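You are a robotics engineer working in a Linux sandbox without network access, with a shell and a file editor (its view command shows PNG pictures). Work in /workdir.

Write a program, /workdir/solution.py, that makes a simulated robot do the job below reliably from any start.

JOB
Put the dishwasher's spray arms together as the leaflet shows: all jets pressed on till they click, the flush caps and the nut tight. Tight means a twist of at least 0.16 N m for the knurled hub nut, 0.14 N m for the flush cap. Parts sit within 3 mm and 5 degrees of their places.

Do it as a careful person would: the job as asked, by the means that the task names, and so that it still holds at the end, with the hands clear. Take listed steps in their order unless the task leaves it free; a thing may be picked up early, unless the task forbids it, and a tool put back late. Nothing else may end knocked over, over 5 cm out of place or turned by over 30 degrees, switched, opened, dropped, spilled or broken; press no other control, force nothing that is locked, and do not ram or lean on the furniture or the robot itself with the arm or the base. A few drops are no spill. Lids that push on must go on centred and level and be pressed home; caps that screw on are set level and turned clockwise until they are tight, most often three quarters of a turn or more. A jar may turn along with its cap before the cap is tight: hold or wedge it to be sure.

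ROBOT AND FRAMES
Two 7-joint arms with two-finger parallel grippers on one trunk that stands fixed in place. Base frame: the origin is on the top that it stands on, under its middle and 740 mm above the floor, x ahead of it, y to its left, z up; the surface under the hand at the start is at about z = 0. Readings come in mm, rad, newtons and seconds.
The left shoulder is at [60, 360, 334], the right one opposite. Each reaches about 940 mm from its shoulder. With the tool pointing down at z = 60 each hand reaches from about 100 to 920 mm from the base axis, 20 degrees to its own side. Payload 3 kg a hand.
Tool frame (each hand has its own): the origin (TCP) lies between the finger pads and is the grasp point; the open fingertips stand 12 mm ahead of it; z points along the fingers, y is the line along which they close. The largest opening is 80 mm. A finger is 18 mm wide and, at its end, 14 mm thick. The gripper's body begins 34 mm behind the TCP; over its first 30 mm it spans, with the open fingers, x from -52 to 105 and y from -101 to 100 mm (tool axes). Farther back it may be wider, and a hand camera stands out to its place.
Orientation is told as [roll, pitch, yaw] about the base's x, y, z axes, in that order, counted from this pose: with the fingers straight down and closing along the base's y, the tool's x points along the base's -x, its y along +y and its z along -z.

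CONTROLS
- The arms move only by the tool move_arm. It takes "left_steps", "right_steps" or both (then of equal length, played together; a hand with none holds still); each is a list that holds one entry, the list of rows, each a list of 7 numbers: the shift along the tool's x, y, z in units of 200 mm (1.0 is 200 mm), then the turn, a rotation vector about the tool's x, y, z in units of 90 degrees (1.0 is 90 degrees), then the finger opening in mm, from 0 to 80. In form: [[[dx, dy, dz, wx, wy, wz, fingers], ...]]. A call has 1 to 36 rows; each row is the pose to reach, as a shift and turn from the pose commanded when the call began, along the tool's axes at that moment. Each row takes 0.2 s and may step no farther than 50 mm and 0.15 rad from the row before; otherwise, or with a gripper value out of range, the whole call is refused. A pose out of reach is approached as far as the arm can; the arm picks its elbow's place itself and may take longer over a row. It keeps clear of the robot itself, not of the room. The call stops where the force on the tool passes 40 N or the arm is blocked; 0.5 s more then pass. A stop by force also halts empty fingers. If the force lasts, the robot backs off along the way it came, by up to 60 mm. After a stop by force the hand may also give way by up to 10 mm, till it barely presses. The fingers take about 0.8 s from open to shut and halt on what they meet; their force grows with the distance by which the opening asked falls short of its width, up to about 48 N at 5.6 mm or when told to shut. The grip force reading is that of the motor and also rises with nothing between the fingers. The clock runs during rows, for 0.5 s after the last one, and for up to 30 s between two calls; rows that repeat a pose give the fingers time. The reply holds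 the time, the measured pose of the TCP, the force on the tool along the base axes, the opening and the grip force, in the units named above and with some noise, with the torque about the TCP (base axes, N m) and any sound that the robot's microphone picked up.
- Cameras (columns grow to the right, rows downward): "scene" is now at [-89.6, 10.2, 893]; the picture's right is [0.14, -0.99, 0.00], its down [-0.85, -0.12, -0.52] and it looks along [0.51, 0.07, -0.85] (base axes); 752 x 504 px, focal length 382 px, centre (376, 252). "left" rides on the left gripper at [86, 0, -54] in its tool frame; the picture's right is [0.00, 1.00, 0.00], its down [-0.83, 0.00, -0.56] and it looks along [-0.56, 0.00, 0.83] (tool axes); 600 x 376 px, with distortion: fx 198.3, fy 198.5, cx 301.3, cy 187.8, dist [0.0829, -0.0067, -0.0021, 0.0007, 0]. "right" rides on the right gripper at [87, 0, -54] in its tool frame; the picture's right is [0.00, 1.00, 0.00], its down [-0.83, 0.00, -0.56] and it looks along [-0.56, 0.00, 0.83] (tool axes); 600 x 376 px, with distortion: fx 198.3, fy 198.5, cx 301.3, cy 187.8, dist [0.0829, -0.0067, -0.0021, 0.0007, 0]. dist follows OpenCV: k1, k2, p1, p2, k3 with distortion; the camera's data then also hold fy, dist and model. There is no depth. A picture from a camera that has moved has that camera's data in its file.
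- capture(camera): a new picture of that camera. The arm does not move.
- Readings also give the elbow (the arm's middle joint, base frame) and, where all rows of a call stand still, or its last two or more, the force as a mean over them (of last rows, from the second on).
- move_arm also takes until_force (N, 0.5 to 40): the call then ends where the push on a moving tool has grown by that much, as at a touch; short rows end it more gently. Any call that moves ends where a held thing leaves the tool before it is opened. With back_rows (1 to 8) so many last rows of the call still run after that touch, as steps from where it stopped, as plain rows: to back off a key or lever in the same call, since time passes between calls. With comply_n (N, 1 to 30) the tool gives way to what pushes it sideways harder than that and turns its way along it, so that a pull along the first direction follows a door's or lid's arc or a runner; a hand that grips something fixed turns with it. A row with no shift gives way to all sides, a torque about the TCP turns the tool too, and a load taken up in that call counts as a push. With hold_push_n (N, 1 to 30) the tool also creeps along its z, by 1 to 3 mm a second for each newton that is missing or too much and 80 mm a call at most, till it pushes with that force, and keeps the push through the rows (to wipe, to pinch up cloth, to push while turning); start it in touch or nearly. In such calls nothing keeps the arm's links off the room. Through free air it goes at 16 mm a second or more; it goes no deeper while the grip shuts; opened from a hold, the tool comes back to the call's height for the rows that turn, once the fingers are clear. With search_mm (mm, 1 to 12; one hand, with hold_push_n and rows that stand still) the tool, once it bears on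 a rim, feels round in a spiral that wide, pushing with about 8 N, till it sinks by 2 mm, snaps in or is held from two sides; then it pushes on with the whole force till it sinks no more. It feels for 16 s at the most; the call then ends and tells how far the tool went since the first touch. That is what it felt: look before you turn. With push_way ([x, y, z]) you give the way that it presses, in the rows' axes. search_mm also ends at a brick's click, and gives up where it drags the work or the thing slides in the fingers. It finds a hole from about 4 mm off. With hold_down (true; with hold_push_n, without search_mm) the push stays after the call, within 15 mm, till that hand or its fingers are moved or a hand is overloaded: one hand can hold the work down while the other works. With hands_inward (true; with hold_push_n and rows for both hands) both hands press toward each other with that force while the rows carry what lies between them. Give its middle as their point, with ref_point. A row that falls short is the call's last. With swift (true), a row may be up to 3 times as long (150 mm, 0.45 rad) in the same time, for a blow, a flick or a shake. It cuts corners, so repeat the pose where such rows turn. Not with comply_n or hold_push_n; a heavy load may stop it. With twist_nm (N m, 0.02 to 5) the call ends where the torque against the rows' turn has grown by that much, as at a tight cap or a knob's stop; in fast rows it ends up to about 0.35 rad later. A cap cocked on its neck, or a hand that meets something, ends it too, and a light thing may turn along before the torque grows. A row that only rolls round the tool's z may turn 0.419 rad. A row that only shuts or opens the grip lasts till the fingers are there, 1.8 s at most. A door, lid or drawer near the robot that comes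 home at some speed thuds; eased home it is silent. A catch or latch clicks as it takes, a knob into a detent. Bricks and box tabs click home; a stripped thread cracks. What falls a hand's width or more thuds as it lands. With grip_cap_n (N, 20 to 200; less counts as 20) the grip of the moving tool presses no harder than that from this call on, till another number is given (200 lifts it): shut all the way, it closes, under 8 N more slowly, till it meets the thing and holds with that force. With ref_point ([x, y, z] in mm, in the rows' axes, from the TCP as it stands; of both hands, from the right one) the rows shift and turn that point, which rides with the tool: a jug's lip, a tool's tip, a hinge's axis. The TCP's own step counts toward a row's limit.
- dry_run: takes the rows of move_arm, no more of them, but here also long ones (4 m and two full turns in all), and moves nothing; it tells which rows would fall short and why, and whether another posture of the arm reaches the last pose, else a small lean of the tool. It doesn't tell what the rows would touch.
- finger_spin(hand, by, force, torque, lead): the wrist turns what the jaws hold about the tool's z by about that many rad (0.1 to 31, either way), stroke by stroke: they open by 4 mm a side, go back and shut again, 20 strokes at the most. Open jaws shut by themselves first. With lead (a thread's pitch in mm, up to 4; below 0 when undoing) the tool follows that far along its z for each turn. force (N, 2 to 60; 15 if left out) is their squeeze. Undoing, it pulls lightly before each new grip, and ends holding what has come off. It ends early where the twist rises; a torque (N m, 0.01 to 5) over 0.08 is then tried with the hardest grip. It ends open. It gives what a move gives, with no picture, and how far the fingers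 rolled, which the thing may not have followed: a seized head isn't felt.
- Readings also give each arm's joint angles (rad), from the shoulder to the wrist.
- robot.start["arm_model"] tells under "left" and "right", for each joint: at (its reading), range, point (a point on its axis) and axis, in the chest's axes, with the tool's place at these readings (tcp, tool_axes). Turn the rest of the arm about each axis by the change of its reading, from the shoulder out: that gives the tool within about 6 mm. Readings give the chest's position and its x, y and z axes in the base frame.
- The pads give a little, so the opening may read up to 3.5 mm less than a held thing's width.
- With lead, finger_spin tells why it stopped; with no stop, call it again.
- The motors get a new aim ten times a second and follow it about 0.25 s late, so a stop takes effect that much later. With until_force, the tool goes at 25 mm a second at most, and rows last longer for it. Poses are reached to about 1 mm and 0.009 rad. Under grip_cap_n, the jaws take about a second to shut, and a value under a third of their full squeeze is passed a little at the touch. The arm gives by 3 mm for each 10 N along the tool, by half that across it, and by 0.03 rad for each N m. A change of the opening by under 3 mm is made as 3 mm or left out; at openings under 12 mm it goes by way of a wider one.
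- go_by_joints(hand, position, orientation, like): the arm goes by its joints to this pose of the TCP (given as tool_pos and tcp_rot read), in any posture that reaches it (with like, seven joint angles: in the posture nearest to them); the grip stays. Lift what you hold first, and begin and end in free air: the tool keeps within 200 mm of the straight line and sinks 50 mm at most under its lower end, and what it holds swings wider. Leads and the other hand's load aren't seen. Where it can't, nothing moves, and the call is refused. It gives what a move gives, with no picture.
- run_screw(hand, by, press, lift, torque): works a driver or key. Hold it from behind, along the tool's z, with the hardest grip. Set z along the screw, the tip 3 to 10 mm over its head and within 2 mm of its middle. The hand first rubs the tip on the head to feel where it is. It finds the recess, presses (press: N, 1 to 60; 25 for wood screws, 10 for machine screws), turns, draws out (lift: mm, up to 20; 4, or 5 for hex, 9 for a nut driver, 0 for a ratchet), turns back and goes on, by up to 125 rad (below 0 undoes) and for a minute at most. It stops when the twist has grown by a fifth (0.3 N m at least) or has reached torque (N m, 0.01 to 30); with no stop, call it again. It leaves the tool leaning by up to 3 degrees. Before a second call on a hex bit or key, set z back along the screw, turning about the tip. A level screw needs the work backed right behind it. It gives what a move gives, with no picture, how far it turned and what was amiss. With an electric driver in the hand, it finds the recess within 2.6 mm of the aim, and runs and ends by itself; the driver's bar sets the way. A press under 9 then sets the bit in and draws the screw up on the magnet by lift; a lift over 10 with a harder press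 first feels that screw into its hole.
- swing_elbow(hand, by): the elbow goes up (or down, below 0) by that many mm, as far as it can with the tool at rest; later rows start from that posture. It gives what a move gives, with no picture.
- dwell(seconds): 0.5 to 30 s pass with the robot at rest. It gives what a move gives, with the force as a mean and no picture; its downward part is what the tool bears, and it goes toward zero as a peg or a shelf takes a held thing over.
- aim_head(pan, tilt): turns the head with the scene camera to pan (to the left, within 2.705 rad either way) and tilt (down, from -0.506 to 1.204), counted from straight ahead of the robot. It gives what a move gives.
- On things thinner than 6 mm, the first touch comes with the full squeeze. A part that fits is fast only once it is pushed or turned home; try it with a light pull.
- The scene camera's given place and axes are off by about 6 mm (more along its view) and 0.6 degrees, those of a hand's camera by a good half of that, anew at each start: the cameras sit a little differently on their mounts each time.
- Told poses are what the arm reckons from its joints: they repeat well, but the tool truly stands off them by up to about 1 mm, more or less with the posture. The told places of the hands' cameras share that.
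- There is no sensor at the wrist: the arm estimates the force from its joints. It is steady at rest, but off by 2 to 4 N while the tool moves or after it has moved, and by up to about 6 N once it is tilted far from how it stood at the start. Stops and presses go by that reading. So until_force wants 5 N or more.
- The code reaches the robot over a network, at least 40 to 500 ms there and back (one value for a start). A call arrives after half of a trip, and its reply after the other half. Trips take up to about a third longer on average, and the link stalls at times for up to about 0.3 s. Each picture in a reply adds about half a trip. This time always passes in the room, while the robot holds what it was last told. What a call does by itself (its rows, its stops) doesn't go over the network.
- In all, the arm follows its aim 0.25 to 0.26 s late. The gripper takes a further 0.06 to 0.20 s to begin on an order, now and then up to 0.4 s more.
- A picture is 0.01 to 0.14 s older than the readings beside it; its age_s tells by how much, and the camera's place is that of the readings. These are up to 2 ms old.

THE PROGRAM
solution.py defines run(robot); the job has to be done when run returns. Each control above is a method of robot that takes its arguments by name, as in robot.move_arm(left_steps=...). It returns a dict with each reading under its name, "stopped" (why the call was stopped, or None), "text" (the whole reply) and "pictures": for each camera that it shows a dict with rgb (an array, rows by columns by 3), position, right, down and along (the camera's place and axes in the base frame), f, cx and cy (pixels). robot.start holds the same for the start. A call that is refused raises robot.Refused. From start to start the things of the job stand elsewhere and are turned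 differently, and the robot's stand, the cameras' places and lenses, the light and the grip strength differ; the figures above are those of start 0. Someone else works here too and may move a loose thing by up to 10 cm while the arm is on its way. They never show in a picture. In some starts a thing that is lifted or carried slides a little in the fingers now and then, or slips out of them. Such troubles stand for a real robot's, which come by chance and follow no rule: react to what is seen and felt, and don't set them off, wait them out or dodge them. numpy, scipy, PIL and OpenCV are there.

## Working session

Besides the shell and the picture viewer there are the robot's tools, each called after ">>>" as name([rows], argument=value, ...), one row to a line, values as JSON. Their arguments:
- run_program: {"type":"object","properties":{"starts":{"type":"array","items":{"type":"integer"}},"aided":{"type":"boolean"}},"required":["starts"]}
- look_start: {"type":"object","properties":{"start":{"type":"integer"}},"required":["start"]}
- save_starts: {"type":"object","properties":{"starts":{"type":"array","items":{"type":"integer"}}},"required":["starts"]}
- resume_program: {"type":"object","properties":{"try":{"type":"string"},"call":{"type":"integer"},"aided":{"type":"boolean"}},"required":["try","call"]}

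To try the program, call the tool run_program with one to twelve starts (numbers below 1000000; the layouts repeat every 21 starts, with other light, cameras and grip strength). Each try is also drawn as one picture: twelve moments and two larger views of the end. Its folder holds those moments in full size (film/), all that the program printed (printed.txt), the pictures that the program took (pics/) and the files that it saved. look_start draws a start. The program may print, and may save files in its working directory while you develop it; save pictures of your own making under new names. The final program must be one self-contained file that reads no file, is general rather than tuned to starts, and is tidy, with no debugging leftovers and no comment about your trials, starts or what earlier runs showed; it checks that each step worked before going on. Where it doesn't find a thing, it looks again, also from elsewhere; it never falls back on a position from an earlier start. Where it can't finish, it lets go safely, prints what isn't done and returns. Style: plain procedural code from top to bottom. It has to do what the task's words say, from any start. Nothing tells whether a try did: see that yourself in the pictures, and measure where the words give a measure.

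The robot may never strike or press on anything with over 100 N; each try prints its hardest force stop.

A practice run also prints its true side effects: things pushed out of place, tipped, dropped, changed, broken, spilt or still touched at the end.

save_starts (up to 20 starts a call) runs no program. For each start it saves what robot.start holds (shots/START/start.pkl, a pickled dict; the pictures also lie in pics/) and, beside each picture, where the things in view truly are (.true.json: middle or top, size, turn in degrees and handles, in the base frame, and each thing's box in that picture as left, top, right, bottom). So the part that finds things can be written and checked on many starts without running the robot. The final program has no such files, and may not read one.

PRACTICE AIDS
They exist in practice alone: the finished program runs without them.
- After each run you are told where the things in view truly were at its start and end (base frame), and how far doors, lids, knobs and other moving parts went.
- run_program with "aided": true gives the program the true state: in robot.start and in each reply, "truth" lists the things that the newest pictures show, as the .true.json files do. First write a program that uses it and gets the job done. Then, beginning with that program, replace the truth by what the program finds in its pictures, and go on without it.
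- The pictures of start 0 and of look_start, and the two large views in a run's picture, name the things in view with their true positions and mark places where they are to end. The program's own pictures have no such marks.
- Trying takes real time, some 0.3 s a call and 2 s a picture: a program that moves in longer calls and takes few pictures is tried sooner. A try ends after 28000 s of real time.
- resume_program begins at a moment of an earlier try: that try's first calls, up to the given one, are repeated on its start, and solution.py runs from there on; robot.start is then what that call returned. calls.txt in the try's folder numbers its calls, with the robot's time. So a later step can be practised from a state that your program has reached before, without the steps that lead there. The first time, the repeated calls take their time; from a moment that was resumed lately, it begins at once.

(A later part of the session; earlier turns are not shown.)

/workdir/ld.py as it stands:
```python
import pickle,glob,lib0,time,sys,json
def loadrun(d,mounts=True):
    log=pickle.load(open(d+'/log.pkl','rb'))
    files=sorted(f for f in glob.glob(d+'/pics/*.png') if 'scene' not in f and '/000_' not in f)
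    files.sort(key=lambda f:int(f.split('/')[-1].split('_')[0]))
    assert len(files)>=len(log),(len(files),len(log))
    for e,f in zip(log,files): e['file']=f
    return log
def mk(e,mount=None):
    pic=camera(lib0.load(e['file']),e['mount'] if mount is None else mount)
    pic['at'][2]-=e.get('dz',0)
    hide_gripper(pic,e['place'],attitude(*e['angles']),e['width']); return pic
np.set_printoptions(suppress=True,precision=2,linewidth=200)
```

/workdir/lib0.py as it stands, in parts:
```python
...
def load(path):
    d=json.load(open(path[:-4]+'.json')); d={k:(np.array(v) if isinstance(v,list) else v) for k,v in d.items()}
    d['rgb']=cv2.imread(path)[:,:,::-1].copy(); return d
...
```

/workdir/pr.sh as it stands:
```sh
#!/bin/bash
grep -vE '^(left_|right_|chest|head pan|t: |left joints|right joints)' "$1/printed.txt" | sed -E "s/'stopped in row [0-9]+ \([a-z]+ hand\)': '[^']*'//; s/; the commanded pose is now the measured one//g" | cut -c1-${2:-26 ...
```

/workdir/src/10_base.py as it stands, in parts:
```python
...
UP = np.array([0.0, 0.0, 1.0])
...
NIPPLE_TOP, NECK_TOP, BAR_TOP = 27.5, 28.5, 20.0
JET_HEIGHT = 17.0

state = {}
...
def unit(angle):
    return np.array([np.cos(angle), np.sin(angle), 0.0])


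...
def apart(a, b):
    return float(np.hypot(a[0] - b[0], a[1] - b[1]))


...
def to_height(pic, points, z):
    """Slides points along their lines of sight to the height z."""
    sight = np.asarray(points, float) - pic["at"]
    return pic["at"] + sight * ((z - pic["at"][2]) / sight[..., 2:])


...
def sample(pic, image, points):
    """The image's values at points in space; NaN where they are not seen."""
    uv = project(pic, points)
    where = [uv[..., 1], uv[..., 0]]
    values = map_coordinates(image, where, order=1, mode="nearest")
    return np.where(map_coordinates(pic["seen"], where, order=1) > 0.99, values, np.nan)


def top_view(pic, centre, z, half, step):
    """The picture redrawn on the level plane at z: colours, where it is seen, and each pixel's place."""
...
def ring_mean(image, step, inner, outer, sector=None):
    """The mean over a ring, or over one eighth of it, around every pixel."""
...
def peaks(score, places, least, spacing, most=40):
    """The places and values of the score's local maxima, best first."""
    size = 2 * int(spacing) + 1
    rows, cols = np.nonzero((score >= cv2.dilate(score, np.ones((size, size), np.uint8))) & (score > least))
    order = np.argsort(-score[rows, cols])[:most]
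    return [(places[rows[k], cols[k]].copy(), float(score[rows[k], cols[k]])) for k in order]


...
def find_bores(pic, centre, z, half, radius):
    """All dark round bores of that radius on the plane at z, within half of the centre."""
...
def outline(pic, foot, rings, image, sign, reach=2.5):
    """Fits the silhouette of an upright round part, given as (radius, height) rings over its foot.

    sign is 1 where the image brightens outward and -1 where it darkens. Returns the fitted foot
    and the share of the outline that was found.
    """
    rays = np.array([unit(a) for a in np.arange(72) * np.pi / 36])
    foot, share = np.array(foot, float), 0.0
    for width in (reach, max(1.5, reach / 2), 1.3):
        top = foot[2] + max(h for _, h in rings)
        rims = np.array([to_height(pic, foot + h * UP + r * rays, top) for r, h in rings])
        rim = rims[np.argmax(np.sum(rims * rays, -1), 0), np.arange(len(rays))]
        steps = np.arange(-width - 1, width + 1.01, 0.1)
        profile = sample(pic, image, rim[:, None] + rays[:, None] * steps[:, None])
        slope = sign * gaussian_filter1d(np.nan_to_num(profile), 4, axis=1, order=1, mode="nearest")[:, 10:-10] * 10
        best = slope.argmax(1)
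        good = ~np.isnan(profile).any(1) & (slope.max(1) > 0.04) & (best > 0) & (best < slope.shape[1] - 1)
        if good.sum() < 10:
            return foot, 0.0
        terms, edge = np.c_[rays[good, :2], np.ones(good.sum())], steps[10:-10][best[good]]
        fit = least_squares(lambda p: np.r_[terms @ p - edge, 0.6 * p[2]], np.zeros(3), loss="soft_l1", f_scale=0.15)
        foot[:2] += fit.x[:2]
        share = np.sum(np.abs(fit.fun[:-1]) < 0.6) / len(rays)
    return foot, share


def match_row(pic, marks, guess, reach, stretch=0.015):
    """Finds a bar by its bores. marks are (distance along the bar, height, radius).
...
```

```bash
cd /workdir; sed -n '/^def run/,$p' runs/005_start0/solution.py | cut -c1-260; grep -n "^def " runs/005_start0/solution.py; ./pr.sh runs/005_start0 190 | grep -v -E "^(back|stroke)" | head -120; python3 -c "
import pickle
s=pickle.load(open('shots/0/start.pkl','rb'))
for h in ('left','right'):
  m=s['arm_model'][h]; print(h,[j['range'] for j in (m['joints'] if 'joints' in m else m)])
"
```

```text
def run(robot):
    init0(robot); h='right'
    go(robot,'left',[450,450,250],A())
    go(robot,h,[480,-200,200],A())
    off=xpick(robot,h,np.array([536.5,-263.1,4]),[(16,0),(16,6),(15,13),(14,14)],1,3,46)
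    arm=xarm(robot,h,-208)
    n=along_arm(arm,-208,NECK_TOP)
    settle(robot,h,n+[0,off[1]*0,off[2]+3]+[off[0],0,0],A()); show('over',h); look(robot,h)
    for i in range(8):
        send(robot,h,[([0,0,1],np.zeros(3))]); show('down',h)
        if push(h)>6: break
    truth(robot,h,['cap','wash arm'])
    for i in range(6):
        note(robot.finger_spin(hand=h,by=2.0,force=20,torque=0.2,lead=2.0)); show('spin',h)
        truth(robot,h,['cap','wash arm'])
        if state['reply']['stopped'] and 'twist' in state['reply']['stopped']: break
    print(state['reply']['text'])
    fingers(robot,h,50)
    go(robot,h,at_height(tool(h)[0],110),A())
    # seal
    off=xpick(robot,h,np.array([363.8,-265,12]),[(17.6,0),(17.6,4)],1,-0.5,50,grip_cap_n=20)
    arm=xarm(robot,h,0)
    settle(robot,h,at_height(arm,72)+[off[0],0,off[2]],A()); look(robot,h)
    settle(robot,h,at_height(arm,55)+[off[0],0,off[2]],A()); show('over',h); look(robot,h)
    go(robot,h,at_height(arm,29.5)+[off[0],0,off[2]],A(),stride=4,until_force=6); show('low',h)
    truth(robot,h,['seal','wash arm'])
    fingers(robot,h,48); go(robot,h,at_height(tool(h)[0],110),A()); truth(robot,h,['seal','wash arm'])
    # rinse arm
    off=xpick(robot,h,np.array([475,-186.4,4]),[(20,0),(20,18)],1,5,56,yaw=0.7,grip_cap_n=200)
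    arm=xarm(robot,h,0,z=110)
    a=A(np.degrees(arm[2])-90)
    settle(robot,h,at_height(arm,72)+[off[0],0,off[2]],a); look(robot,h)
    settle(robot,h,at_height(arm,55)+[off[0],0,off[2]],a); show('over',h); look(robot,h)
    go(robot,h,at_height(arm,29)+[off[0],0,off[2]],a,stride=4,until_force=6); show('low',h)
    truth(robot,h,['seal','arm'])
    fingers(robot,h,56); go(robot,h,at_height(tool(h)[0],110),A()); truth(robot,h,['seal','arm'])
    # washer
    off=xpick(robot,h,np.array([417.8,-264.3,12]),[(15,0),(15,4)],-1,-0.5,46,grip_cap_n=20)
    arm=xarm(robot,h,0)
    settle(robot,h,at_height(arm,72)+[off[0],0,off[2]],A()); look(robot,h)
    settle(robot,h,at_height(arm,56)+[off[0],0,off[2]],A()); show('over',h); look(robot,h)
    go(robot,h,at_height(arm,48)+[off[0],0,off[2]],A(),stride=2,until_force=6); show('low',h)
    truth(robot,h,['washer','arm'])
    fingers(robot,h,44); go(robot,h,at_height(tool(h)[0],110),A()); truth(robot,h,['seal','arm','washer'])
    # nut
    off=xpick(robot,h,np.array([475.9,-263.7,4]),[(16.6,0),(16.6,14)],1,3,48,grip_cap_n=200)
    arm=xarm(robot,h,0,z=110)
    settle(robot,h,at_height(arm,71)+[off[0],0,off[2]],A()); look(robot,h); show('over',h)
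    for i in range(16):
        send(robot,h,[([0,0,1],np.zeros(3))]); show('down',h)
        if push(h)>6: break
    truth(robot,h,['nut','wash arm'])
    for i in range(12):
        note(robot.finger_spin(hand=h,by=3.0,force=20,torque=0.2,lead=2.0)); show('spin',h)
        truth(robot,h,['nut','wash arm'])
        if state['reply']['stopped'] and 'twist' in state['reply']['stopped']: break
    print(state['reply']['text'])
    fingers(robot,h,50)
    go(robot,h,at_height(tool(h)[0],130),A()); truth(robot,h,['seal','arm','washer','nut'])
30:def unit(angle):
34:def at_height(point, z):
38:def apart(a, b):
42:def wrap(angle, period=2 * np.pi):
46:def attitude(yaw=0.0, pitch=0.0, roll=0.0):
50:def along_arm(arm, s, z=0.0):
56:def camera(raw, correction):
67:def project(pic, points):
80:def to_height(pic, points, z):
86:def hide_gripper(pic, pos, rot, width):
97:def sample(pic, image, points):
105:def top_view(pic, centre, z, half, step):
114:def ring_mean(image, step, inner, outer, sector=None):
124:def peaks(score, places, least, spacing, most=40):
132:def centre_bore(pic, guess, radius):
154:def find_bores(pic, centre, z, half, radius):
165:def outline(pic, foot, rings, image, sign, reach=2.5):
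191:def match_row(pic, marks, guess, reach, stretch=0.015):
225:def solve_mount(views, arm):
238:def camera_pose(pic, correction):
245:def note(reply):
250:def tool(hand):
255:def opening(hand):
259:def push(hand):
263:def send(robot, hand, rows, **options):
270:def stay(robot, hand, count=1, **options):
274:def fingers(robot, hand, width, **options):
279:def follow(robot, hand, path, stride=45.0, **options):
296:def go(robot, hand, place, angles, **options):
300:def settle(robot, hand, place, angles, within=0.4, tries=4):
309:def look(robot, hand):
318:def show(tag,h):
321:def truth(robot,h,names):
325:def init0(robot):
330:def A(yaw=0,pitch=0,roll=0): return np.radians([yaw,pitch,roll])
331:def grey(pic): return np.log(pic['rgb'].mean(2)+8)
332:def xpick(robot,h,foot,rings,sign,tip,width,yaw=0,**kw):
342:def xarm(robot,h,s,yaw=0,z=100):
347:def run(robot):
outline [ 536.44 -262.66    4.  ] 0.9722222222222222
at         t=7.9 r p=[536.3, -263.0, 19.6] r=[0.0, 0.0, 0.0] F=[0.6, -1.2, 0.9] T=[0.13, 0.09, -0.07] w=46.0 gf=0.1 {}
shut       t=9.4 r p=[536.3, -262.7, 19.6] r=[0.0, 0.0, 0.0] F=[2.8, -2.0, -0.2] T=[0.38, 0.35, -0.07] w=30.8 gf=48.2 {}
arm [481.84 113.4    1.61] 92.37563629782906 4
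over       t=15.3 r p=[490.4, -94.5, 46.9] r=[-0.002, 0.002, 0.0] F=[0.2, -1.0, 0.6] T=[0.11, -0.05, -0.15] w=30.8 gf=48.0 {}
down       t=16.1 r p=[490.5, -94.5, 45.6] r=[-0.002, 0.002, 0.0] F=[0.9, -0.9, 1.7] T=[0.16, 0.09, -0.22] w=30.8 gf=47.9 {}
down       t=17.0 r p=[490.5, -94.4, 45.7] r=[-0.002, 0.002, 0.0] F=[0.9, -0.9, 1.6] T=[0.14, 0.06, -0.21] w=30.8 gf=48.4 {}
down       t=17.8 r p=[490.5, -94.4, 44.1] r=[-0.002, 0.002, 0.0] F=[-0.2, 0.0, 2.6] T=[0.07, 0.02, -0.08] w=30.8 gf=47.7 {}
down       t=18.6 r p=[490.7, -94.5, 43.2] r=[-0.002, 0.002, 0.0] F=[0.5, 0.1, 2.2] T=[0.02, 0.0, -0.04] w=30.8 gf=47.6 {}
down       t=19.3 r p=[490.5, -94.5, 42.1] r=[0.0, 0.002, 0.0] F=[0.5, 0.0, 2.4] T=[0.05, 0.05, -0.05] w=30.8 gf=48.1 {}
down       t=20.1 r p=[490.8, -94.4, 41.2] r=[0.0, 0.002, 0.0] F=[0.4, -0.5, 2.1] T=[0.18, 0.08, -0.02] w=30.8 gf=48.1 {}
down       t=20.8 r p=[490.4, -94.6, 39.4] r=[0.0, 0.002, 0.0] F=[-0.5, -1.4, 1.3] T=[0.29, 0.05, 0.01] w=30.8 gf=47.9 {}
down       t=21.6 r p=[490.5, -94.6, 39.4] r=[0.0, 0.002, 0.0] F=[-0.4, -1.6, 2.6] T=[0.28, 0.05, 0.02] w=30.8 gf=47.9 {}
     wash arm [482.0, 113.0, 34.0] -88.0 tilt 0 [0.0, 68.0] | flush cap [491.0, -94.0, 31.0] -89.0 tilt 0 [24.0, 38.0] | flush cap [595.0, -262.0, 11.0] -89.0 tilt 0 [4.0, 18.0]
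spin       t=37.3 r p=[490.9, -95.2, 39.1] r=[-0.007, -0.002, -0.939] F=[1.8, -1.7, -1.1] T=[0.27, 0.34, 0.03] w=48.0 gf=0.0 {'fingers rolled': 2.007, 'strokes': 3}
     wash arm [482.0, 113.0, 34.0] -88.0 tilt 0 [0.0, 68.0] | flush cap [491.0, -95.0, 30.0] 156.0 tilt 0 [23.0, 37.0] | flush cap [595.0, -262.0, 11.0] -89.0 tilt 0 [4.0, 18.0]
spin       t=53.0 r p=[490.1, -95.8, 38.2] r=[-0.005, -0.002, -1.887] F=[1.0, 0.2, -0.7] T=[0.11, 0.1, -0.03] w=48.0 gf=0.1 {'fingers rolled': 2.007, 'strokes': 2}
     wash arm [482.0, 113.0, 34.0] -88.0 tilt 0 [0.0, 68.0] | flush cap [490.0, -95.0, 30.0] 41.0 tilt 0 [23.0, 37.0] | flush cap [595.0, -262.0, 11.0] -89.0 tilt 0 [4.0, 18.0]
spin       t=76.9 r p=[490.7, -95.0, 37.1] r=[-0.007, -0.002, -1.784] F=[0.7, 0.1, -0.6] T=[0.01, 0.16, 0.03] w=48.0 gf=0.0 {'fingers rolled': 2.007, 'strokes': 2}
     wash arm [482.0, 112.0, 34.0] -88.0 tilt 0 [0.0, 68.0] | flush cap [490.0, -96.0, 29.0] -74.0 tilt 0 [22.0, 36.0] | flush cap [595.0, -262.0, 11.0] -89.0 tilt 0 [4.0, 18.0]
spin       t=100.4 r p=[490.9, -95.6, 35.9] r=[-0.011, 0.002, -1.677] F=[2.1, 0.2, 0.2] T=[0.11, 0.24, -0.08] w=48.2 gf=0.0 {'fingers rolled': 2.007, 'strokes': 2}
     wash arm [483.0, 112.0, 34.0] -88.0 tilt 0 [0.0, 68.0] | flush cap [491.0, -96.0, 29.0] 171.0 tilt 0 [22.0, 36.0] | flush cap [595.0, -262.0, 11.0] -89.0 tilt 0 [4.0, 18.0]
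spin       t=124.0 r p=[490.2, -95.7, 34.9] r=[-0.004, 0.011, -1.576] F=[0.8, -1.5, -0.4] T=[0.21, 0.19, -0.02] w=48.2 gf=0.1 {'fingers rolled': 2.007, 'strokes': 2}
     wash arm [482.0, 112.0, 34.0] -88.0 tilt 0 [0.0, 68.0] | flush cap [490.0, -96.0, 28.0] 56.0 tilt 0 [21.0, 35.0] | flush cap [595.0, -262.0, 11.0] -89.0 tilt 0 [4.0, 18.0]
spin       t=147.2 r p=[490.3, -96.5, 34.1] r=[-0.005, 0.01, -1.478] F=[1.6, -1.4, 1.2] T=[0.18, 0.23, -0.17] w=48.2 gf=0.0 {'fingers rolled': 2.007, 'strokes': 2}
     wash arm [482.0, 112.0, 34.0] -88.0 tilt 0 [0.0, 68.0] | flush cap [490.0, -96.0, 27.0] -59.0 tilt 0 [20.0, 34.0] | flush cap [595.0, -262.0, 11.0] -89.0 tilt 0 [4.0, 18.0]
fingers rolled: 2.007
outline [ 363.56 -265.1    12.  ] 0.9583333333333334
at         t=156.1 r p=[363.3, -265.4, 23.7] r=[-0.002, 0.002, -0.003] F=[-0.3, -3.1, 1.0] T=[0.29, 0.12, -0.1] w=48.2 gf=0.1 {}
shut       t=158.1 r p=[363.4, -265.4, 23.7] r=[-0.002, 0.002, -0.003] F=[-0.3, -3.0, 1.2] T=[0.28, 0.11, -0.1] w=28.4 gf=17.4 {}
arm [481.64 111.38   1.61] 92.15842801144498 6
over       t=167.5 r p=[481.7, 111.2, 66.3] r=[-0.002, 0.003, -0.005] F=[0.5, -1.3, 1.5] T=[0.22, 0.07, -0.14] w=33.6 gf=21.0 {}
low        t=169.5 r p=[481.4, 110.7, 41.1] r=[-0.002, 0.003, 0.003] F=[0.3, -0.8, 1.9] T=[0.24, 0.2, -0.01] w=34.0 gf=22.0 {}
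     wash arm [482.0, 112.0, 34.0] -88.0 tilt 0 [0.0, 68.0] | hub seal [483.0, 111.0, 31.0] -89.0 tilt 0 [29.0, 34.0]
     wash arm [482.0, 112.0, 34.0] -88.0 tilt 0 [0.0, 68.0] | hub seal [483.0, 111.0, 30.0] -89.0 tilt 0 [28.0, 32.0]
outline [ 474.08 -186.46    4.  ] 0.4444444444444444
at         t=177.5 r p=[475.0, -185.7, 23.2] r=[0.0, 0.0, 0.012] F=[-2.6, 1.2, 21.2] T=[1.16, 0.24, 0.11] w=56.2 gf=1.3 {}
shut       t=179.0 r p=[475.0, -185.5, 23.2] r=[-0.002, -0.002, 0.011] F=[-2.1, 2.2, 21.6] T=[0.95, 0.21, 0.09] w=39.6 gf=47.9 {}
arm [481.47 111.61   1.61] 92.18133325067053 6
over       t=186.4 r p=[482.3, 111.9, 74.1] r=[-0.003, 0.0, 0.044] F=[1.1, -1.1, -1.6] T=[0.23, 0.26, -0.07] w=39.6 gf=47.8 {}
low        t=187.7 r p=[482.9, 111.6, 68.9] r=[-0.002, 0.002, 0.044] F=[-0.8, -0.7, -1.8] T=[0.14, -0.05, -0.03] w=39.6 gf=48.3 {'stopped': "stopped in row 3 (right hand): the force on the t
     wash arm [483.0, 112.0, 34.0] -88.0 tilt 0 [0.0, 68.0] | hub seal [483.0, 111.0, 30.0] -89.0 tilt 0 [28.0, 32.0] | rinse arm [485.0, 112.0, 61.0] -87.0 tilt 3 [43.0, 80.0]
     wash arm [482.0, 112.0, 34.0] -88.0 tilt 0 [0.0, 68.0] | hub seal [483.0, 111.0, 30.0] -89.0 tilt 0 [28.0, 32.0] | rinse arm [483.0, 112.0, 43.0] -87.0 tilt 0 [32.0, 55.0]
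outline [ 419.84 -270.34   12.  ] 0.20833333333333334
at         t=194.3 r p=[419.9, -270.2, 23.6] r=[-0.003, 0.003, 0.0] F=[1.2, -1.4, 2.9] T=[0.12, 0.27, -0.02] w=45.6 gf=0.1 {}
shut       t=196.1 r p=[419.9, -270.2, 23.6] r=[-0.003, 0.003, 0.0] F=[1.2, -1.3, 2.9] T=[0.12, 0.26, -0.02] w=29.2 gf=19.3 {}
arm [482.1  111.34   1.61] 92.16866375888824 6
over       t=205.8 r p=[482.3, 111.6, 67.1] r=[-0.003, 0.007, -0.004] F=[1.9, -0.5, -0.1] T=[0.2, 0.22, -0.08] w=29.2 gf=18.4 {}
low        t=207.5 r p=[482.5, 111.8, 60.4] r=[-0.004, -0.002, -0.004] F=[0.5, 0.3, 1.1] T=[-0.02, 0.31, -0.02] w=29.2 gf=18.7 {'stopped': "stopped in row 4 (right hand): the force on the to
     wash arm [482.0, 112.0, 34.0] -88.0 tilt 0 [0.0, 68.0] | rinse arm [482.0, 112.0, 43.0] -87.0 tilt 0 [32.0, 55.0] | bearing washer [482.0, 112.0, 51.0] -89.0 tilt 0 [49.0, 53.0]
     wash arm [482.0, 112.0, 34.0] -88.0 tilt 0 [0.0, 68.0] | hub seal [483.0, 111.0, 30.0] -89.0 tilt 0 [28.0, 32.0] | rinse arm [482.0, 112.0, 43.0] -87.0 tilt 0 [32.0, 55.0] | bearing was
outline [ 477.46 -266.18    4.  ] 0.2638888888888889
at         t=214.9 r p=[477.5, -266.3, 19.5] r=[0.0, 0.003, 0.005] F=[0.3, -1.7, -0.5] T=[0.27, 0.21, -0.04] w=48.0 gf=0.1 {}
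shut       t=216.5 r p=[477.5, -266.4, 19.5] r=[0.0, 0.005, -0.003] F=[0.4, -0.3, 0.2] T=[0.15, 0.1, -0.03] w=33.2 gf=47.8 {}
arm [482.19 111.53   1.61] 92.16719251172061 6
over       t=223.2 r p=[481.9, 111.6, 86.1] r=[-0.004, -0.002, 0.004] F=[0.4, -0.7, -0.9] T=[0.12, 0.24, -0.11] w=33.2 gf=48.0 {}
down       t=224.0 r p=[482.1, 111.2, 84.8] r=[-0.004, -0.002, 0.004] F=[1.0, -1.5, 0.5] T=[0.18, 0.27, -0.1] w=33.2 gf=48.1 {}
down       t=224.8 r p=[482.1, 111.2, 84.7] r=[-0.002, -0.002, 0.004] F=[1.0, -1.4, 0.7] T=[0.19, 0.27, -0.12] w=33.2 gf=48.1 {}
down       t=225.5 r p=[482.2, 111.4, 83.0] r=[-0.004, 0.0, 0.004] F=[1.0, -1.3, 0.7] T=[0.12, 0.28, -0.1] w=33.2 gf=48.3 {}
down       t=226.3 r p=[482.1, 111.6, 82.0] r=[-0.004, 0.0, 0.004] F=[1.2, -1.4, 2.1] T=[0.38, 0.32, 0.05] w=33.2 gf=48.1 {}
down       t=227.0 r p=[482.2, 111.3, 80.4] r=[-0.004, 0.0, 0.004] F=[1.8, -0.4, 1.6] T=[0.3, 0.4, 0.05] w=33.2 gf=48.3 {}
down       t=227.8 r p=[482.2, 111.5, 79.4] r=[-0.004, 0.0, 0.004] F=[2.0, -0.3, 0.9] T=[0.17, 0.27, 0.06] w=33.2 gf=47.8 {}
down       t=228.6 r p=[482.3, 111.4, 78.3] r=[-0.004, 0.0, 0.004] F=[3.1, -0.7, 0.0] T=[0.21, 0.43, 0.04] w=33.2 gf=47.6 {}
down       t=229.3 r p=[482.3, 111.5, 78.5] r=[-0.004, 0.0, 0.004] F=[2.8, -0.9, 0.4] T=[0.23, 0.44, 0.04] w=33.2 gf=48.2 {}
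down       t=230.1 r p=[482.2, 111.5, 76.8] r=[-0.004, 0.0, 0.004] F=[2.3, -0.7, 0.4] T=[0.1, 0.3, -0.08] w=33.2 gf=47.7 {}
down       t=230.8 r p=[482.0, 111.6, 75.3] r=[-0.002, 0.0, 0.004] F=[0.7, -1.0, 1.3] T=[0.15, 0.23, -0.08] w=33.2 gf=48.0 {}
down       t=231.6 r p=[482.0, 111.6, 75.3] r=[-0.002, 0.0, 0.004] F=[1.2, -0.5, 1.6] T=[0.07, 0.25, -0.07] w=33.2 gf=47.8 {}
down       t=232.4 r p=[482.0, 111.6, 75.3] r=[-0.002, 0.0, 0.004] F=[0.5, -1.1, 4.3] T=[0.07, 0.22, -0.08] w=33.2 gf=47.9 {}
down       t=233.2 r p=[482.0, 111.6, 75.3] r=[-0.002, 0.0, 0.004] F=[-0.1, -1.8, 6.6] T=[0.05, 0.24, -0.06] w=33.2 gf=48.4 {}
     wash arm [482.0, 112.0, 34.0] -88.0 tilt 0 [0.0, 68.0] | knurled hub nut [482.0, 112.0, 67.0] -88.0 tilt 0 [60.0, 74.0]
spin       t=249.7 r p=[482.1, 111.8, 74.6] r=[-0.002, -0.002, -0.904] F=[2.6, -0.9, 0.6] T=[0.09, 0.4, -0.11] w=51.6 gf=0.1 {'fingers rolled': 3.002, 'strokes': 2}
     wash arm [482.0, 112.0, 34.0] -88.0 tilt 0 [0.0, 68.0] | knurled hub nut [482.0, 112.0, 66.0] 99.0 tilt 0 [59.0, 73.0]
spin       t=275.0 r p=[482.0, 111.3, 73.8] r=[-0.006, 0.003, -0.772] F=[1.7, -0.3, 0.1] T=[0.06, 0.39, 0.02] w=51.6 gf=0.0 {'fingers rolled': 3.002, 'strokes': 3}
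     wash arm [482.0, 111.0, 34.0] -88.0 tilt 0 [0.0, 68.0] | knurled hub nut [482.0, 111.0, 66.0] -73.0 tilt 0 [59.0, 73.0]
spin       t=300.0 r p=[482.4, 111.1, 72.6] r=[-0.005, 0.002, -0.632] F=[2.0, -2.2, 0.5] T=[0.38, 0.3, -0.2] w=51.6 gf=0.0 {'fingers rolled': 3.002, 'strokes': 3}
     wash arm [482.0, 111.0, 34.0] -88.0 tilt 0 [0.0, 68.0] | knurled hub nut [482.0, 111.0, 65.0] 115.0 tilt 0 [58.0, 72.0]
spin       t=325.2 r p=[481.8, 110.9, 71.8] r=[-0.003, 0.009, -0.496] F=[2.2, 0.2, 0.7] T=[-0.06, 0.26, -0.08] w=51.6 gf=0.1 {'fingers rolled': 3.002, 'strokes': 3}
     wash arm [482.0, 111.0, 34.0] -88.0 tilt 0 [0.0, 68.0] | knurled hub nut [482.0, 111.0, 65.0] -56.0 tilt 0 [58.0, 72.0]
spin       t=350.8 r p=[482.2, 110.2, 71.0] r=[0.005, 0.014, -0.361] F=[1.4, -0.4, 0.2] T=[0.13, 0.24, 0.02] w=51.6 gf=0.0 {'fingers rolled': 3.002, 'strokes': 3}
     wash arm [482.0, 110.0, 34.0] -88.0 tilt 0 [0.0, 68.0] | knurled hub nut [482.0, 110.0, 64.0] 132.0 tilt 0 [57.0, 71.0]
spin       t=368.6 r p=[481.9, 110.0, 70.5] r=[0.0, 0.019, -1.271] F=[0.9, 0.4, 0.2] T=[0.13, 0.03, -0.02] w=51.6 gf=0.1 {'fingers rolled': 3.002, 'strokes': 2}
     wash arm [482.0, 110.0, 34.0] -88.0 tilt 0 [0.0, 68.0] | knurled hub nut [482.0, 110.0, 63.0] -39.0 tilt 0 [56.0, 70.0]
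spin       t=394.1 r p=[482.2, 109.1, 70.1] r=[0.005, 0.018, -1.133] F=[1.4, -0.4, 1.2] T=[0.0, 0.24, -0.17] w=51.4 gf=0.0 {'fingers rolled': 3.002, 'strokes': 3}
     wash arm [482.0, 110.0, 34.0] -88.0 tilt 0 [0.0, 68.0] | knurled hub nut [482.0, 110.0, 63.0] 151.0 tilt 0 [56.0, 70.0]
spin       t=420.0 r p=[482.6, 108.4, 69.2] r=[0.011, 0.014, -0.996] F=[0.9, 0.3, -0.4] T=[0.05, 0.17, -0.07] w=51.6 gf=0.0 {'fingers rolled': 3.002, 'strokes': 3}
     wash arm [482.0, 109.0, 34.0] -88.0 tilt 0 [0.0, 68.0] | knurled hub nut [482.0, 109.0, 62.0] -13.0 tilt 0 [55.0, 69.0]
spin       t=445.3 r p=[482.6, 108.0, 68.1] r=[0.016, 0.014, -0.869] F=[1.1, -1.3, 1.0] T=[0.17, 0.15, -0.15] w=50.6 gf=0.1 {'fingers rolled': 3.002, 'strokes': 3}
     wash arm [482.0, 108.0, 34.0] -88.0 tilt 0 [0.0, 68.0] | knurled hub nut [482.0, 108.0, 62.0] 175.0 tilt 0 [55.0, 69.0]
spin       t=470.2 r p=[482.1, 108.5, 67.1] r=[0.024, 0.005, -0.733] F=[0.5, -1.4, 1.5] T=[0.18, 0.04, -0.13] w=50.8 gf=0.0 {'fingers rolled': 3.002, 'strokes': 3}
     wash arm [482.0, 108.0, 34.0] -88.0 tilt 0 [0.0, 68.0] | knurled hub nut [482.0, 108.0, 61.0] 3.0 tilt 0 [54.0, 68.0]
spin       t=495.7 r p=[482.6, 108.1, 66.2] r=[0.028, 0.007, -0.599] F=[-1.2, 0.4, 0.4] T=[0.06, -0.04, -0.18] w=50.8 gf=0.0 {'fingers rolled': 3.002, 'strokes': 3}
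     wash arm [483.0, 108.0, 34.0] -88.0 tilt 0 [0.0, 68.0] | knurled hub nut [483.0, 108.0, 60.0] -169.0 tilt 0 [53.0, 67.0]
spin       t=521.4 r p=[482.2, 108.4, 65.4] r=[0.038, 0.005, -0.468] F=[0.3, 0.0, 1.4] T=[0.13, -0.07, -0.02] w=50.8 gf=0.1 {'fingers rolled': 3.002, 'strokes': 3}
     wash arm [483.0, 108.0, 34.0] -88.0 tilt 0 [0.0, 68.0] | knurled hub nut [483.0, 108.0, 60.0] 18.0 tilt 0 [53.0, 67.0]
fingers rolled: 3.002
     wash arm [483.0, 108.0, 34.0] -88.0 tilt 0 [0.0, 68.0] | hub seal [483.0, 108.0, 30.0] -89.0 tilt 0 [28.0, 32.0] | rinse arm [483.0, 108.0, 43.0] -88.0 tilt 0 [32.0, 55.0] | bearing wasTraceback (most recent call last):
  File "<string>", line 5, in <module>
    m=s['arm_model'][h]; print(h,[j['range'] for j in (m['joints'] if 'joints' in m else m)])
                                  ~^^^^^^^^^
TypeError: string indices must be integers, not 'str'
```

```bash
cd /workdir; python3 - <<'E'
import json,pickle,numpy as np
s=pickle.load(open('shots/0/start.pkl','rb'))
print({h:(type(s['arm_model'][h]), list(s['arm_model'][h])) for h in ('left','right')})
for h in ('left','right'): print(h,[j['range'] for j in s['arm_model'][h]['joints']] if 'joints' in s['arm_model'][h] else s['arm_model'][h])
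import glob
R={}
for k in range(20):
    T={}
    for f in glob.glob(f'shots/{k}/pics/*.true.json'):
        for t in json.load(open(f))['things']: T[(t['name'],tuple(t['centre']))]=t
    T=list(T.values())
    w=[t for t in T if t['name']=='wash arm'][0]; a=np.radians(w['yaw']+180); c=np.array(w['centre'][:2])
    near=[]
    for t in T:
        d=np.array(t['centre'][:2])-c
        R.setdefault(t['name'],[]).append(d)
        if 'jet' in t['name']:
            s_=d@[np.cos(a),np.sin(a)]; u=d@[np.sin(a),-np.cos(a)]
            if s_<260 and abs(u)<75: near.append((t['name'][0],round(s_),round(u)))
    print(k,c,w['yaw'],len(T),near)
for k,v in R.items(): print(k,np.min(v,0),np.max(v,0))
E
```

```text
{'left': (<class 'dict'>, ['at', 'range', 'point', 'axis', 'slides', 'tcp', 'tool_axes']), 'right': (<class 'dict'>, ['at', 'range', 'point', 'axis', 'slides', 'tcp', 'tool_axes'])}
left {'at': [-0.15376, -0.36233, 0.00017, 2.44503, 0.00052, 1.05976, -0.15429], 'range': [[-2.86234, 2.86234], [-1.72788, 1.72788], [-2.86234, 2.86234], [0.10472, 3.03687], [-2.86234, 2.86234], [-0.57596, 3.12414], [-3.64774, 2.07694]], 'point': [[60.0, 360.0, 0.0], [60.0, 360.0, 0.0], [-50.7, 342.9, 295.5], [25.6, 354.6, 324.8], [396.3, 412.0, 208.6], [396.3, 412.0, 208.6], [483.2, 425.4, 101.5]], 'axis': [[0.0, 0.0, -1.0], [-0.1531, 0.9882, 0.0], [0.3503, 0.0543, -0.9351], [-0.1528, 0.9883, 0.0001], [-0.8616, -0.1333, 0.4898], [-0.1531, 0.9882, -0.0003], [0.0008, 0.0005, 1.0]], 'slides': [False, False, False, False, False, False, False], 'tcp': [483.1, 425.4, 1.5], 'tool_axes': [[-1.0, 0.0006, 0.0008], [0.0006, 1.0, -0.0005], [-0.0008, -0.0005, -1.0]]}
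right {'at': [0.43878, 0.30735, 0.07069, 1.75894, -0.02461, 1.07617, 0.51819], 'range': [[-2.86234, 2.86234], [-1.72788, 1.72788], [-2.86234, 2.86234], [0.10472, 3.03687], [-2.86234, 2.86234], [-0.57596, 3.12414], [-3.64774, 2.07694]], 'point': [[60.0, -360.0, 0.0], [60.0, -360.0, 0.0], [146.6, -319.4, 301.2], [215.1, -280.8, 276.3], [543.8, -95.9, 166.6], [543.8, -95.9, 166.6], [620.3, -52.3, 59.6]], 'axis': [[0.0, 0.0, 1.0], [-0.4249, 0.9053, 0.0], [0.2739, 0.1286, 0.9531], [-0.4848, 0.8744, 0.0214], [0.7648, 0.4356, -0.4748], [-0.495, 0.8689, -0.0003], [0.0001, -0.0002, -1.0]], 'slides': [False, False, False, False, False, False, False], 'tcp': [620.3, -52.4, -40.4], 'tool_axes': [[-1.0, 0.0003, -0.0001], [0.0003, 1.0, -0.0002], [0.0001, -0.0002, -1.0]]}
0 [482. 114.] -88.0 16 [('b', 256, 46)]
1 [452.  33.] 89.0 16 [('b', -377, 19), ('b', -269, 43), ('r', -378, -39), ('w', -315, 47)]
2 [437.  16.] -90.0 16 []
3 [485. 133.] -92.0 16 [('b', 156, 72)]
4 [420.  18.] -95.0 16 []
5 [436.  43.] -91.0 16 []
6 [447. 107.] -86.0 16 []
7 [476. 122.] 89.0 16 [('b', -387, 43), ('r', -388, -15), ('w', -330, -47), ('w', -389, -72)]
8 [441. -38.] -93.0 16 [('b', 225, 72)]
9 [454. 109.] -87.0 16 []
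10 [452. 120.] -85.0 16 []
11 [471.  68.] -92.0 16 [('w', 232, 75)]
12 [492. 120.] -91.0 16 []
13 [425.   9.] -95.0 16 []
14 [464. 110.] -87.0 16 []
15 [447.  17.] -95.0 16 [('b', 259, -30)]
16 [457.  16.] -90.0 16 [('b', 135, 74)]
17 [492. 114.] -89.0 16 []
18 [462. 121.] -95.0 16 []
19 [425. -75.] -95.0 16 []
wash arm [0. 0.] [0. 0.]
hub seal [-148. -414.] [ -48. -367.]
rinse arm [ -36. -329.] [  62. -290.]
bearing washer [ -94. -410.] [   6. -367.]
knurled hub nut [ -36. -406.] [  64. -367.]
blue wash jet [-171.  122.] [173. 436.]
flush cap [  24. -403.] [ 182. -367.]
red rinse jet [  1. 374.] [ 86. 440.]
white rinse jet [-157.  146.] [143. 445.]
```

```bash
cd /workdir; cat > src/15_parts.py <<'E'


# ---------------------------------------------------------------- finding parts

def tinted(rgb, kind):
    """An image in which parts of that kind stand out bright."""
    return np.log(rgb + 8) @ np.array(PARTS[kind]["tint"], np.float32)


def size_of(kind):
    """A part's radius and height."""
    rings = PARTS[kind]["rings"]
    return rings[0][0], rings[-1][1]


def jet_kind(pic, nozzle):
    """Which jet has its nozzle there, by the colour of the cone around it; None if it is no jet."""
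    cone = nozzle - 2 * UP + 6.3 * np.array([unit(a) for a in np.arange(16) * np.pi / 8])
    colour = np.array([sample(pic, pic["rgb"][..., k], cone) for k in range(3)]).T
    if np.isnan(colour).any():
        return None
    for kind in ("blue jet", "red jet"):
        if np.median(tinted(colour, kind)) > 0.45:
            return kind
    light = colour.mean(1)
    plain = np.ptp(np.log(np.median(colour, 0) + 8)) < 0.3 and np.percentile(light, 10) > 0.55 * light.max()
    return "white jet" if plain and np.median(light) > 0.6 * np.median(pic["rgb"][:200]) else None


def fit_ring(pic, kind, foot, reach=3.0):
    return outline(pic, foot, PARTS[kind]["rings"], tinted(pic["rgb"], kind), reach, PARTS[kind]["rough"])


def sight(pic, kind, centre, half):
    """The upright parts of a kind within half of the centre, taken to stand at its height, as (x, y, z, heading)."""
    radius, height = size_of(kind)
    if kind == "rinse arm":
        marks = [(s, centre[2] + RINSE_HEIGHT, 2.8) for s in RINSE_NIPPLES]
        found = match_row(pic, marks, np.r_[centre[:2], 0.0], np.max(half), 0.04)
        return [np.insert(found[0], 2, centre[2])] if found else []
    if "jet" in kind:
        nozzles = find_bores(pic, centre, centre[2] + height, half, NOZZLE)
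        return [np.r_[nozzle - height * UP, 0.0] for nozzle in nozzles if jet_kind(pic, nozzle) == kind]
    rgb, seen, places = top_view(pic, centre, centre[2] + height, np.add(half, radius + 8), 1.5)
    image = tinted(rgb, kind)
    face = [ring_mean(image, 1.5, PARTS[kind]["hole"] + 1.5, radius - 3, k) for k in range(8)]
    around = [ring_mean(image, 1.5, radius + 2, radius + 6, k) for k in range(8)]
    score = (np.min(face, 0) - np.median(around, 0)) * seen
    feet = []
    for top, _ in peaks(score, places, 0.1, radius / 1.5, 6):
        foot, share = fit_ring(pic, kind, top - height * UP, 4.0)
        twins = [twin for twin in PARTS if twin != kind and PARTS[twin]["tint"] == PARTS[kind]["tint"] and "jet" not in twin]
        rivals = [fit_ring(pic, twin, to_height(pic, top, centre[2] + size_of(twin)[1]) - size_of(twin)[1] * UP, 4.0)[1] for twin in twins]
        if share > max(rivals + [0.4]):
            feet.append(np.r_[foot, 0.0])
    return feet
E
python3 - <<'E'
import re
s=open('/workdir/src/10_base.py').read()
s=s.replace('''JET_HEIGHT = 17.0
''','''RINSE_NIPPLES = (-124, -72, 72, 124)
RINSE_HEIGHT, NOZZLE = 23.5, 2.3

DARK, BRIGHT = (-1 / 3,) * 3, (1 / 3,) * 3
PARTS = {
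    "blue jet": {"rings": ((10.5, 0), (10.5, 11), (4.5, 17)), "tint": (-1, 0, 1), "rough": 0.6},
    "red jet": {"rings": ((9, 0), (9, 11), (4.5, 17)), "tint": (1, -0.5, -0.5), "rough": 0.6},
    "white jet": {"rings": ((9, 0), (9, 11), (4.5, 17)), "tint": BRIGHT, "rough": 0.6},
    "flush cap": {"rings": ((16, 0), (16, 6), (15, 13), (14, 14)), "hole": 0, "tint": DARK, "rough": 0.8},
    "hub seal": {"rings": ((17.6, 0), (17.6, 4)), "hole": 8.4, "tint": DARK, "rough": 0.6},
    "rinse arm": {"rings": ((20, 0), (20, 16)), "tint": None},
    "washer": {"rings": ((15, 0), (15, 4)), "hole": 8, "tint": BRIGHT, "rough": 0.6},
    "hub nut": {"rings": ((16.8, 0), (16.8, 14)), "hole": 4.2, "tint": (0.5, 0.5, -1), "rough": 1.0},
}
''')
s=s.replace('def outline(pic, foot, rings, image, sign, reach=2.5):','def outline(pic, foot, rings, image, reach, rough):')
s=s.replace('''    sign is 1 where the image brightens outward and -1 where it darkens. Returns the fitted foot
    and the share of the outline that was found.''','''    The part is bright in the image. Returns the fitted foot and the share of the outline that was found.''')
s=s.replace('slope = sign * gaussian','slope = -gaussian').replace('np.abs(fit.fun[:-1]) < 0.6','np.abs(fit.fun[:-1]) < rough')
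open('/workdir/src/10_base.py','w').write(s)
E
cat > t4.py <<'E'
exec(open('src/10_base.py').read()); exec(open('src/15_parts.py').read()); exec(open('ld.py').read())
NAMES={"blue jet":"blue wash jet","red jet":"red rinse jet","white jet":"white rinse jet","flush cap":"flush cap","hub seal":"hub seal","washer":"bearing washer","hub nut":"knurled hub nut","rinse arm":"rinse arm"}
def things(s):
    T={}
    for f in glob.glob(f'shots/{s}/pics/*.true.json'):
        for t in json.load(open(f))['things']: T[(t['name'],tuple(t['centre']))]=t
    return T
if __name__=='__main__':
  kinds=sys.argv[1:] or list(NAMES)
  st={k:dict(hit=0,miss=[],false=[],err=[],t=[]) for k in kinds}
  for s in (3,8,12,15,16,19):
    log=loadrun(f'runs/012_start{s}'); T=things(s)
    for e in log:
        for t in e['truth'] or []: T.setdefault((t['name'],tuple(t['centre'])),t)
    T=list(T.values())
    for e in log:
        if e['tag']!='sweep': continue
        pic=mk(e)
        for kind in kinds:
            t0=time.time(); F=sight(pic,kind,np.r_[e['place'][:2]+[5,0],4.],(105,130)); st[kind]['t'].append(time.time()-t0)
            h=size_of(kind)[1]
            tr=[np.array([*t['centre'][:2],t['foot_top_z'][0]]) for t in T if t['name']==NAMES[kind]]
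            ap=[to_height(pic,f+h*UP,4+h) for f in tr]
            for f in F:
                d=[apart(f,a) for a in ap]
                if d and min(d)<5: st[kind]['hit']+=1; st[kind]['err'].append(f[:2]-ap[np.argmin(d)][:2])
                else: st[kind]['false'].append((s,e['file'][-13:-4],f[:2].round().tolist()))
            for a in ap:
                d=a[:2]-e['place'][:2]-[5,0]
                if abs(d[0])<90 and abs(d[1])<120 and not any(apart(f,a)<5 for f in F): st[kind]['miss'].append((s,e['file'][-13:-4],d.round().tolist()))
  for k,v in st.items():
    print(k,'hit',v['hit'],'err',np.mean(v['err'],0),np.std(v['err'],0),'t',np.mean(v['t']).round(2)); print('   miss',len(v['miss']),v['miss'][:12]); print('   false',len(v['false']),v['false'][:14])
E
time python3 t4.py
```

```text
blue jet hit 98 err [-0.41  0.61] [1.23 0.51] t 0.14
   miss 0 []
   false 0 []
red jet hit 16 err [-0.27  0.46] [1.03 0.66] t 0.14
   miss 0 []
   false 14 [(3, '/083_left', [600.0, 420.0]), (3, '/085_left', [599.0, 419.0]), (8, '/083_left', [583.0, 162.0]), (8, '/085_left', [582.0, 164.0]), (8, '/087_left', [582.0, 167.0]), (15, '027_right', [436.0, -359.0]), (15, '/092_left', [376.0, 321.0]), (15, '/095_left', [376.0, 321.0]), (15, '/097_left', [376.0, 320.0]), (16, '/083_left', [574.0, 175.0]), (16, '/085_left', [575.0, 177.0]), (19, '/083_left', [554.0, 173.0]), (19, '/085_left', [554.0, 176.0]), (19, '/088_left', [554.0, 179.0])]
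white jet hit 29 err [-0.45  0.76] [1.28 0.46] t 0.14
   miss 0 []
   false 72 [(3, '022_right', [488.0, -17.0]), (3, '022_right', [489.0, 27.0]), (3, '024_right', [347.0, -177.0]), (3, '024_right', [401.0, -181.0]), (3, '028_right', [599.0, -188.0]), (3, '031_right', [545.0, -190.0]), (3, '033_right', [599.0, -198.0]), (3, '/081_left', [490.0, 245.0]), (3, '/081_left', [488.0, 201.0]), (3, '/083_left', [490.0, 241.0]), (3, '/083_left', [492.0, 285.0]), (3, '/094_left', [495.0, 241.0]), (3, '/096_left', [495.0, 245.0]), (8, '022_right', [442.0, -146.0])]
flush cap hit 23 err [0.97 0.23] [0.82 1.13] t 0.1
   miss 2 [(8, '029_right', [-36.0, 58.0]), (15, '029_right', [-44.0, 53.0])]
   false 47 [(3, '024_right', [345.0, -254.0]), (3, '024_right', [467.0, -264.0]), (3, '026_right', [345.0, -258.0]), (3, '028_right', [469.0, -190.0]), (3, '028_right', [465.0, -273.0]), (3, '031_right', [464.0, -264.0]), (3, '033_right', [477.0, -76.0]), (3, '/081_left', [515.0, 138.0]), (3, '/083_left', [495.0, 342.0]), (3, '/085_left', [494.0, 334.0]), (3, '/090_left', [333.0, 507.0]), (3, '/092_left', [343.0, 435.0]), (8, '022_right', [453.0, -417.0]), (8, '022_right', [447.0, -334.0])]
hub seal hit 7 err [0.47 0.17] [0.84 1.28] t 0.09
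   miss 5 [(3, '026_right', [-40.0, 40.0]), (8, '027_right', [-56.0, 55.0]), (12, '026_right', [-31.0, 47.0]), (15, '027_right', [-65.0, 53.0]), (19, '024_right', [-32.0, -67.0])]
   false 20 [(3, '026_right', [474.0, -261.0]), (3, '/085_left', [503.0, 332.0]), (3, '/087_left', [541.0, 407.0]), (3, '/094_left', [508.0, 344.0]), (8, '022_right', [442.0, -251.0]), (8, '027_right', [459.0, -413.0]), (12, '022_right', [484.0, -268.0]), (12, '026_right', [484.0, -256.0]), (12, '031_right', [475.0, -261.0]), (12, '033_right', [536.0, -258.0]), (15, '022_right', [437.0, -192.0]), (15, '027_right', [446.0, -356.0]), (15, '029_right', [501.0, -357.0]), (15, '034_right', [553.0, -355.0])]
washer hit 12 err [0.97 0.21] [0.89 1.39] t 0.06
   miss 0 []
   false 0 []
hub nut hit 18 err [0.35 0.19] [0.74 1.35] t 0.03
   miss 10 [(3, '026_right', [69.0, 33.0]), (8, '024_right', [56.0, -45.0]), (12, '024_right', [78.0, -49.0]), (12, '026_right', [78.0, 50.0]), (15, '024_right', [45.0, -49.0]), (15, '027_right', [45.0, 51.0]), (16, '024_right', [76.0, -57.0]), (16, '027_right', [76.0, 43.0]), (19, '024_right', [77.0, -64.0]), (19, '027_right', [75.0, 37.0])]
   false 0 []
rinse arm hit 3 err [ 1.35 -0.12] [0.51 1.06] t 0.31
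   miss 21 [(3, '022_right', [73.0, -91.0]), (3, '026_right', [73.0, 109.0]), (3, '028_right', [-78.0, 109.0]), (3, '031_right', [-77.0, 10.0]), (3, '033_right', [-77.0, -90.0]), (8, '022_right', [53.0, -68.0]), (8, '024_right', [53.0, 32.0]), (12, '022_right', [74.0, -72.0]), (12, '024_right', [74.0, 28.0]), (12, '031_right', [-75.0, 27.0]), (12, '033_right', [-75.0, -72.0]), (15, '022_right', [46.0, -72.0])]
   false 0 []
real	1m26.640s
user	1m25.371s
sys	0m1.843s
```

```bash
cd /workdir; cat > t5.py <<'E'
exec(open('t4.py').read().split("if __name__")[0])
rows=[]
for s in (3,8,12,15,16,19):
    log=loadrun(f'runs/012_start{s}'); T=list(things(s).values()); row=[]
    for nm in ('hub seal','flush cap','knurled hub nut'):
        t=[t for t in T if t['name']==nm][0]; c=np.array([*t['centre'][:2],t['foot_top_z'][1]])
        es=[e for e in log if e['tag']!='cal' and e['hand']=='right' and -60<c[0]-e['place'][0]<100 and abs(c[1]-e['place'][1])<100]
        es=[es[0],es[1],es[len(es)//2],es[-1]]
        for e in es:
            rgb,seen,_=top_view(mk(e),c,c[2],34,0.5); row.append((255*np.clip(rgb/255,0,1)**0.6).astype('u1')[::-1,::-1,::-1])
    rows.append(np.hstack(row))
cv2.imwrite('v/a.png',np.vstack(rows))
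E
python3 t5.py
```

```text
(no output)
```

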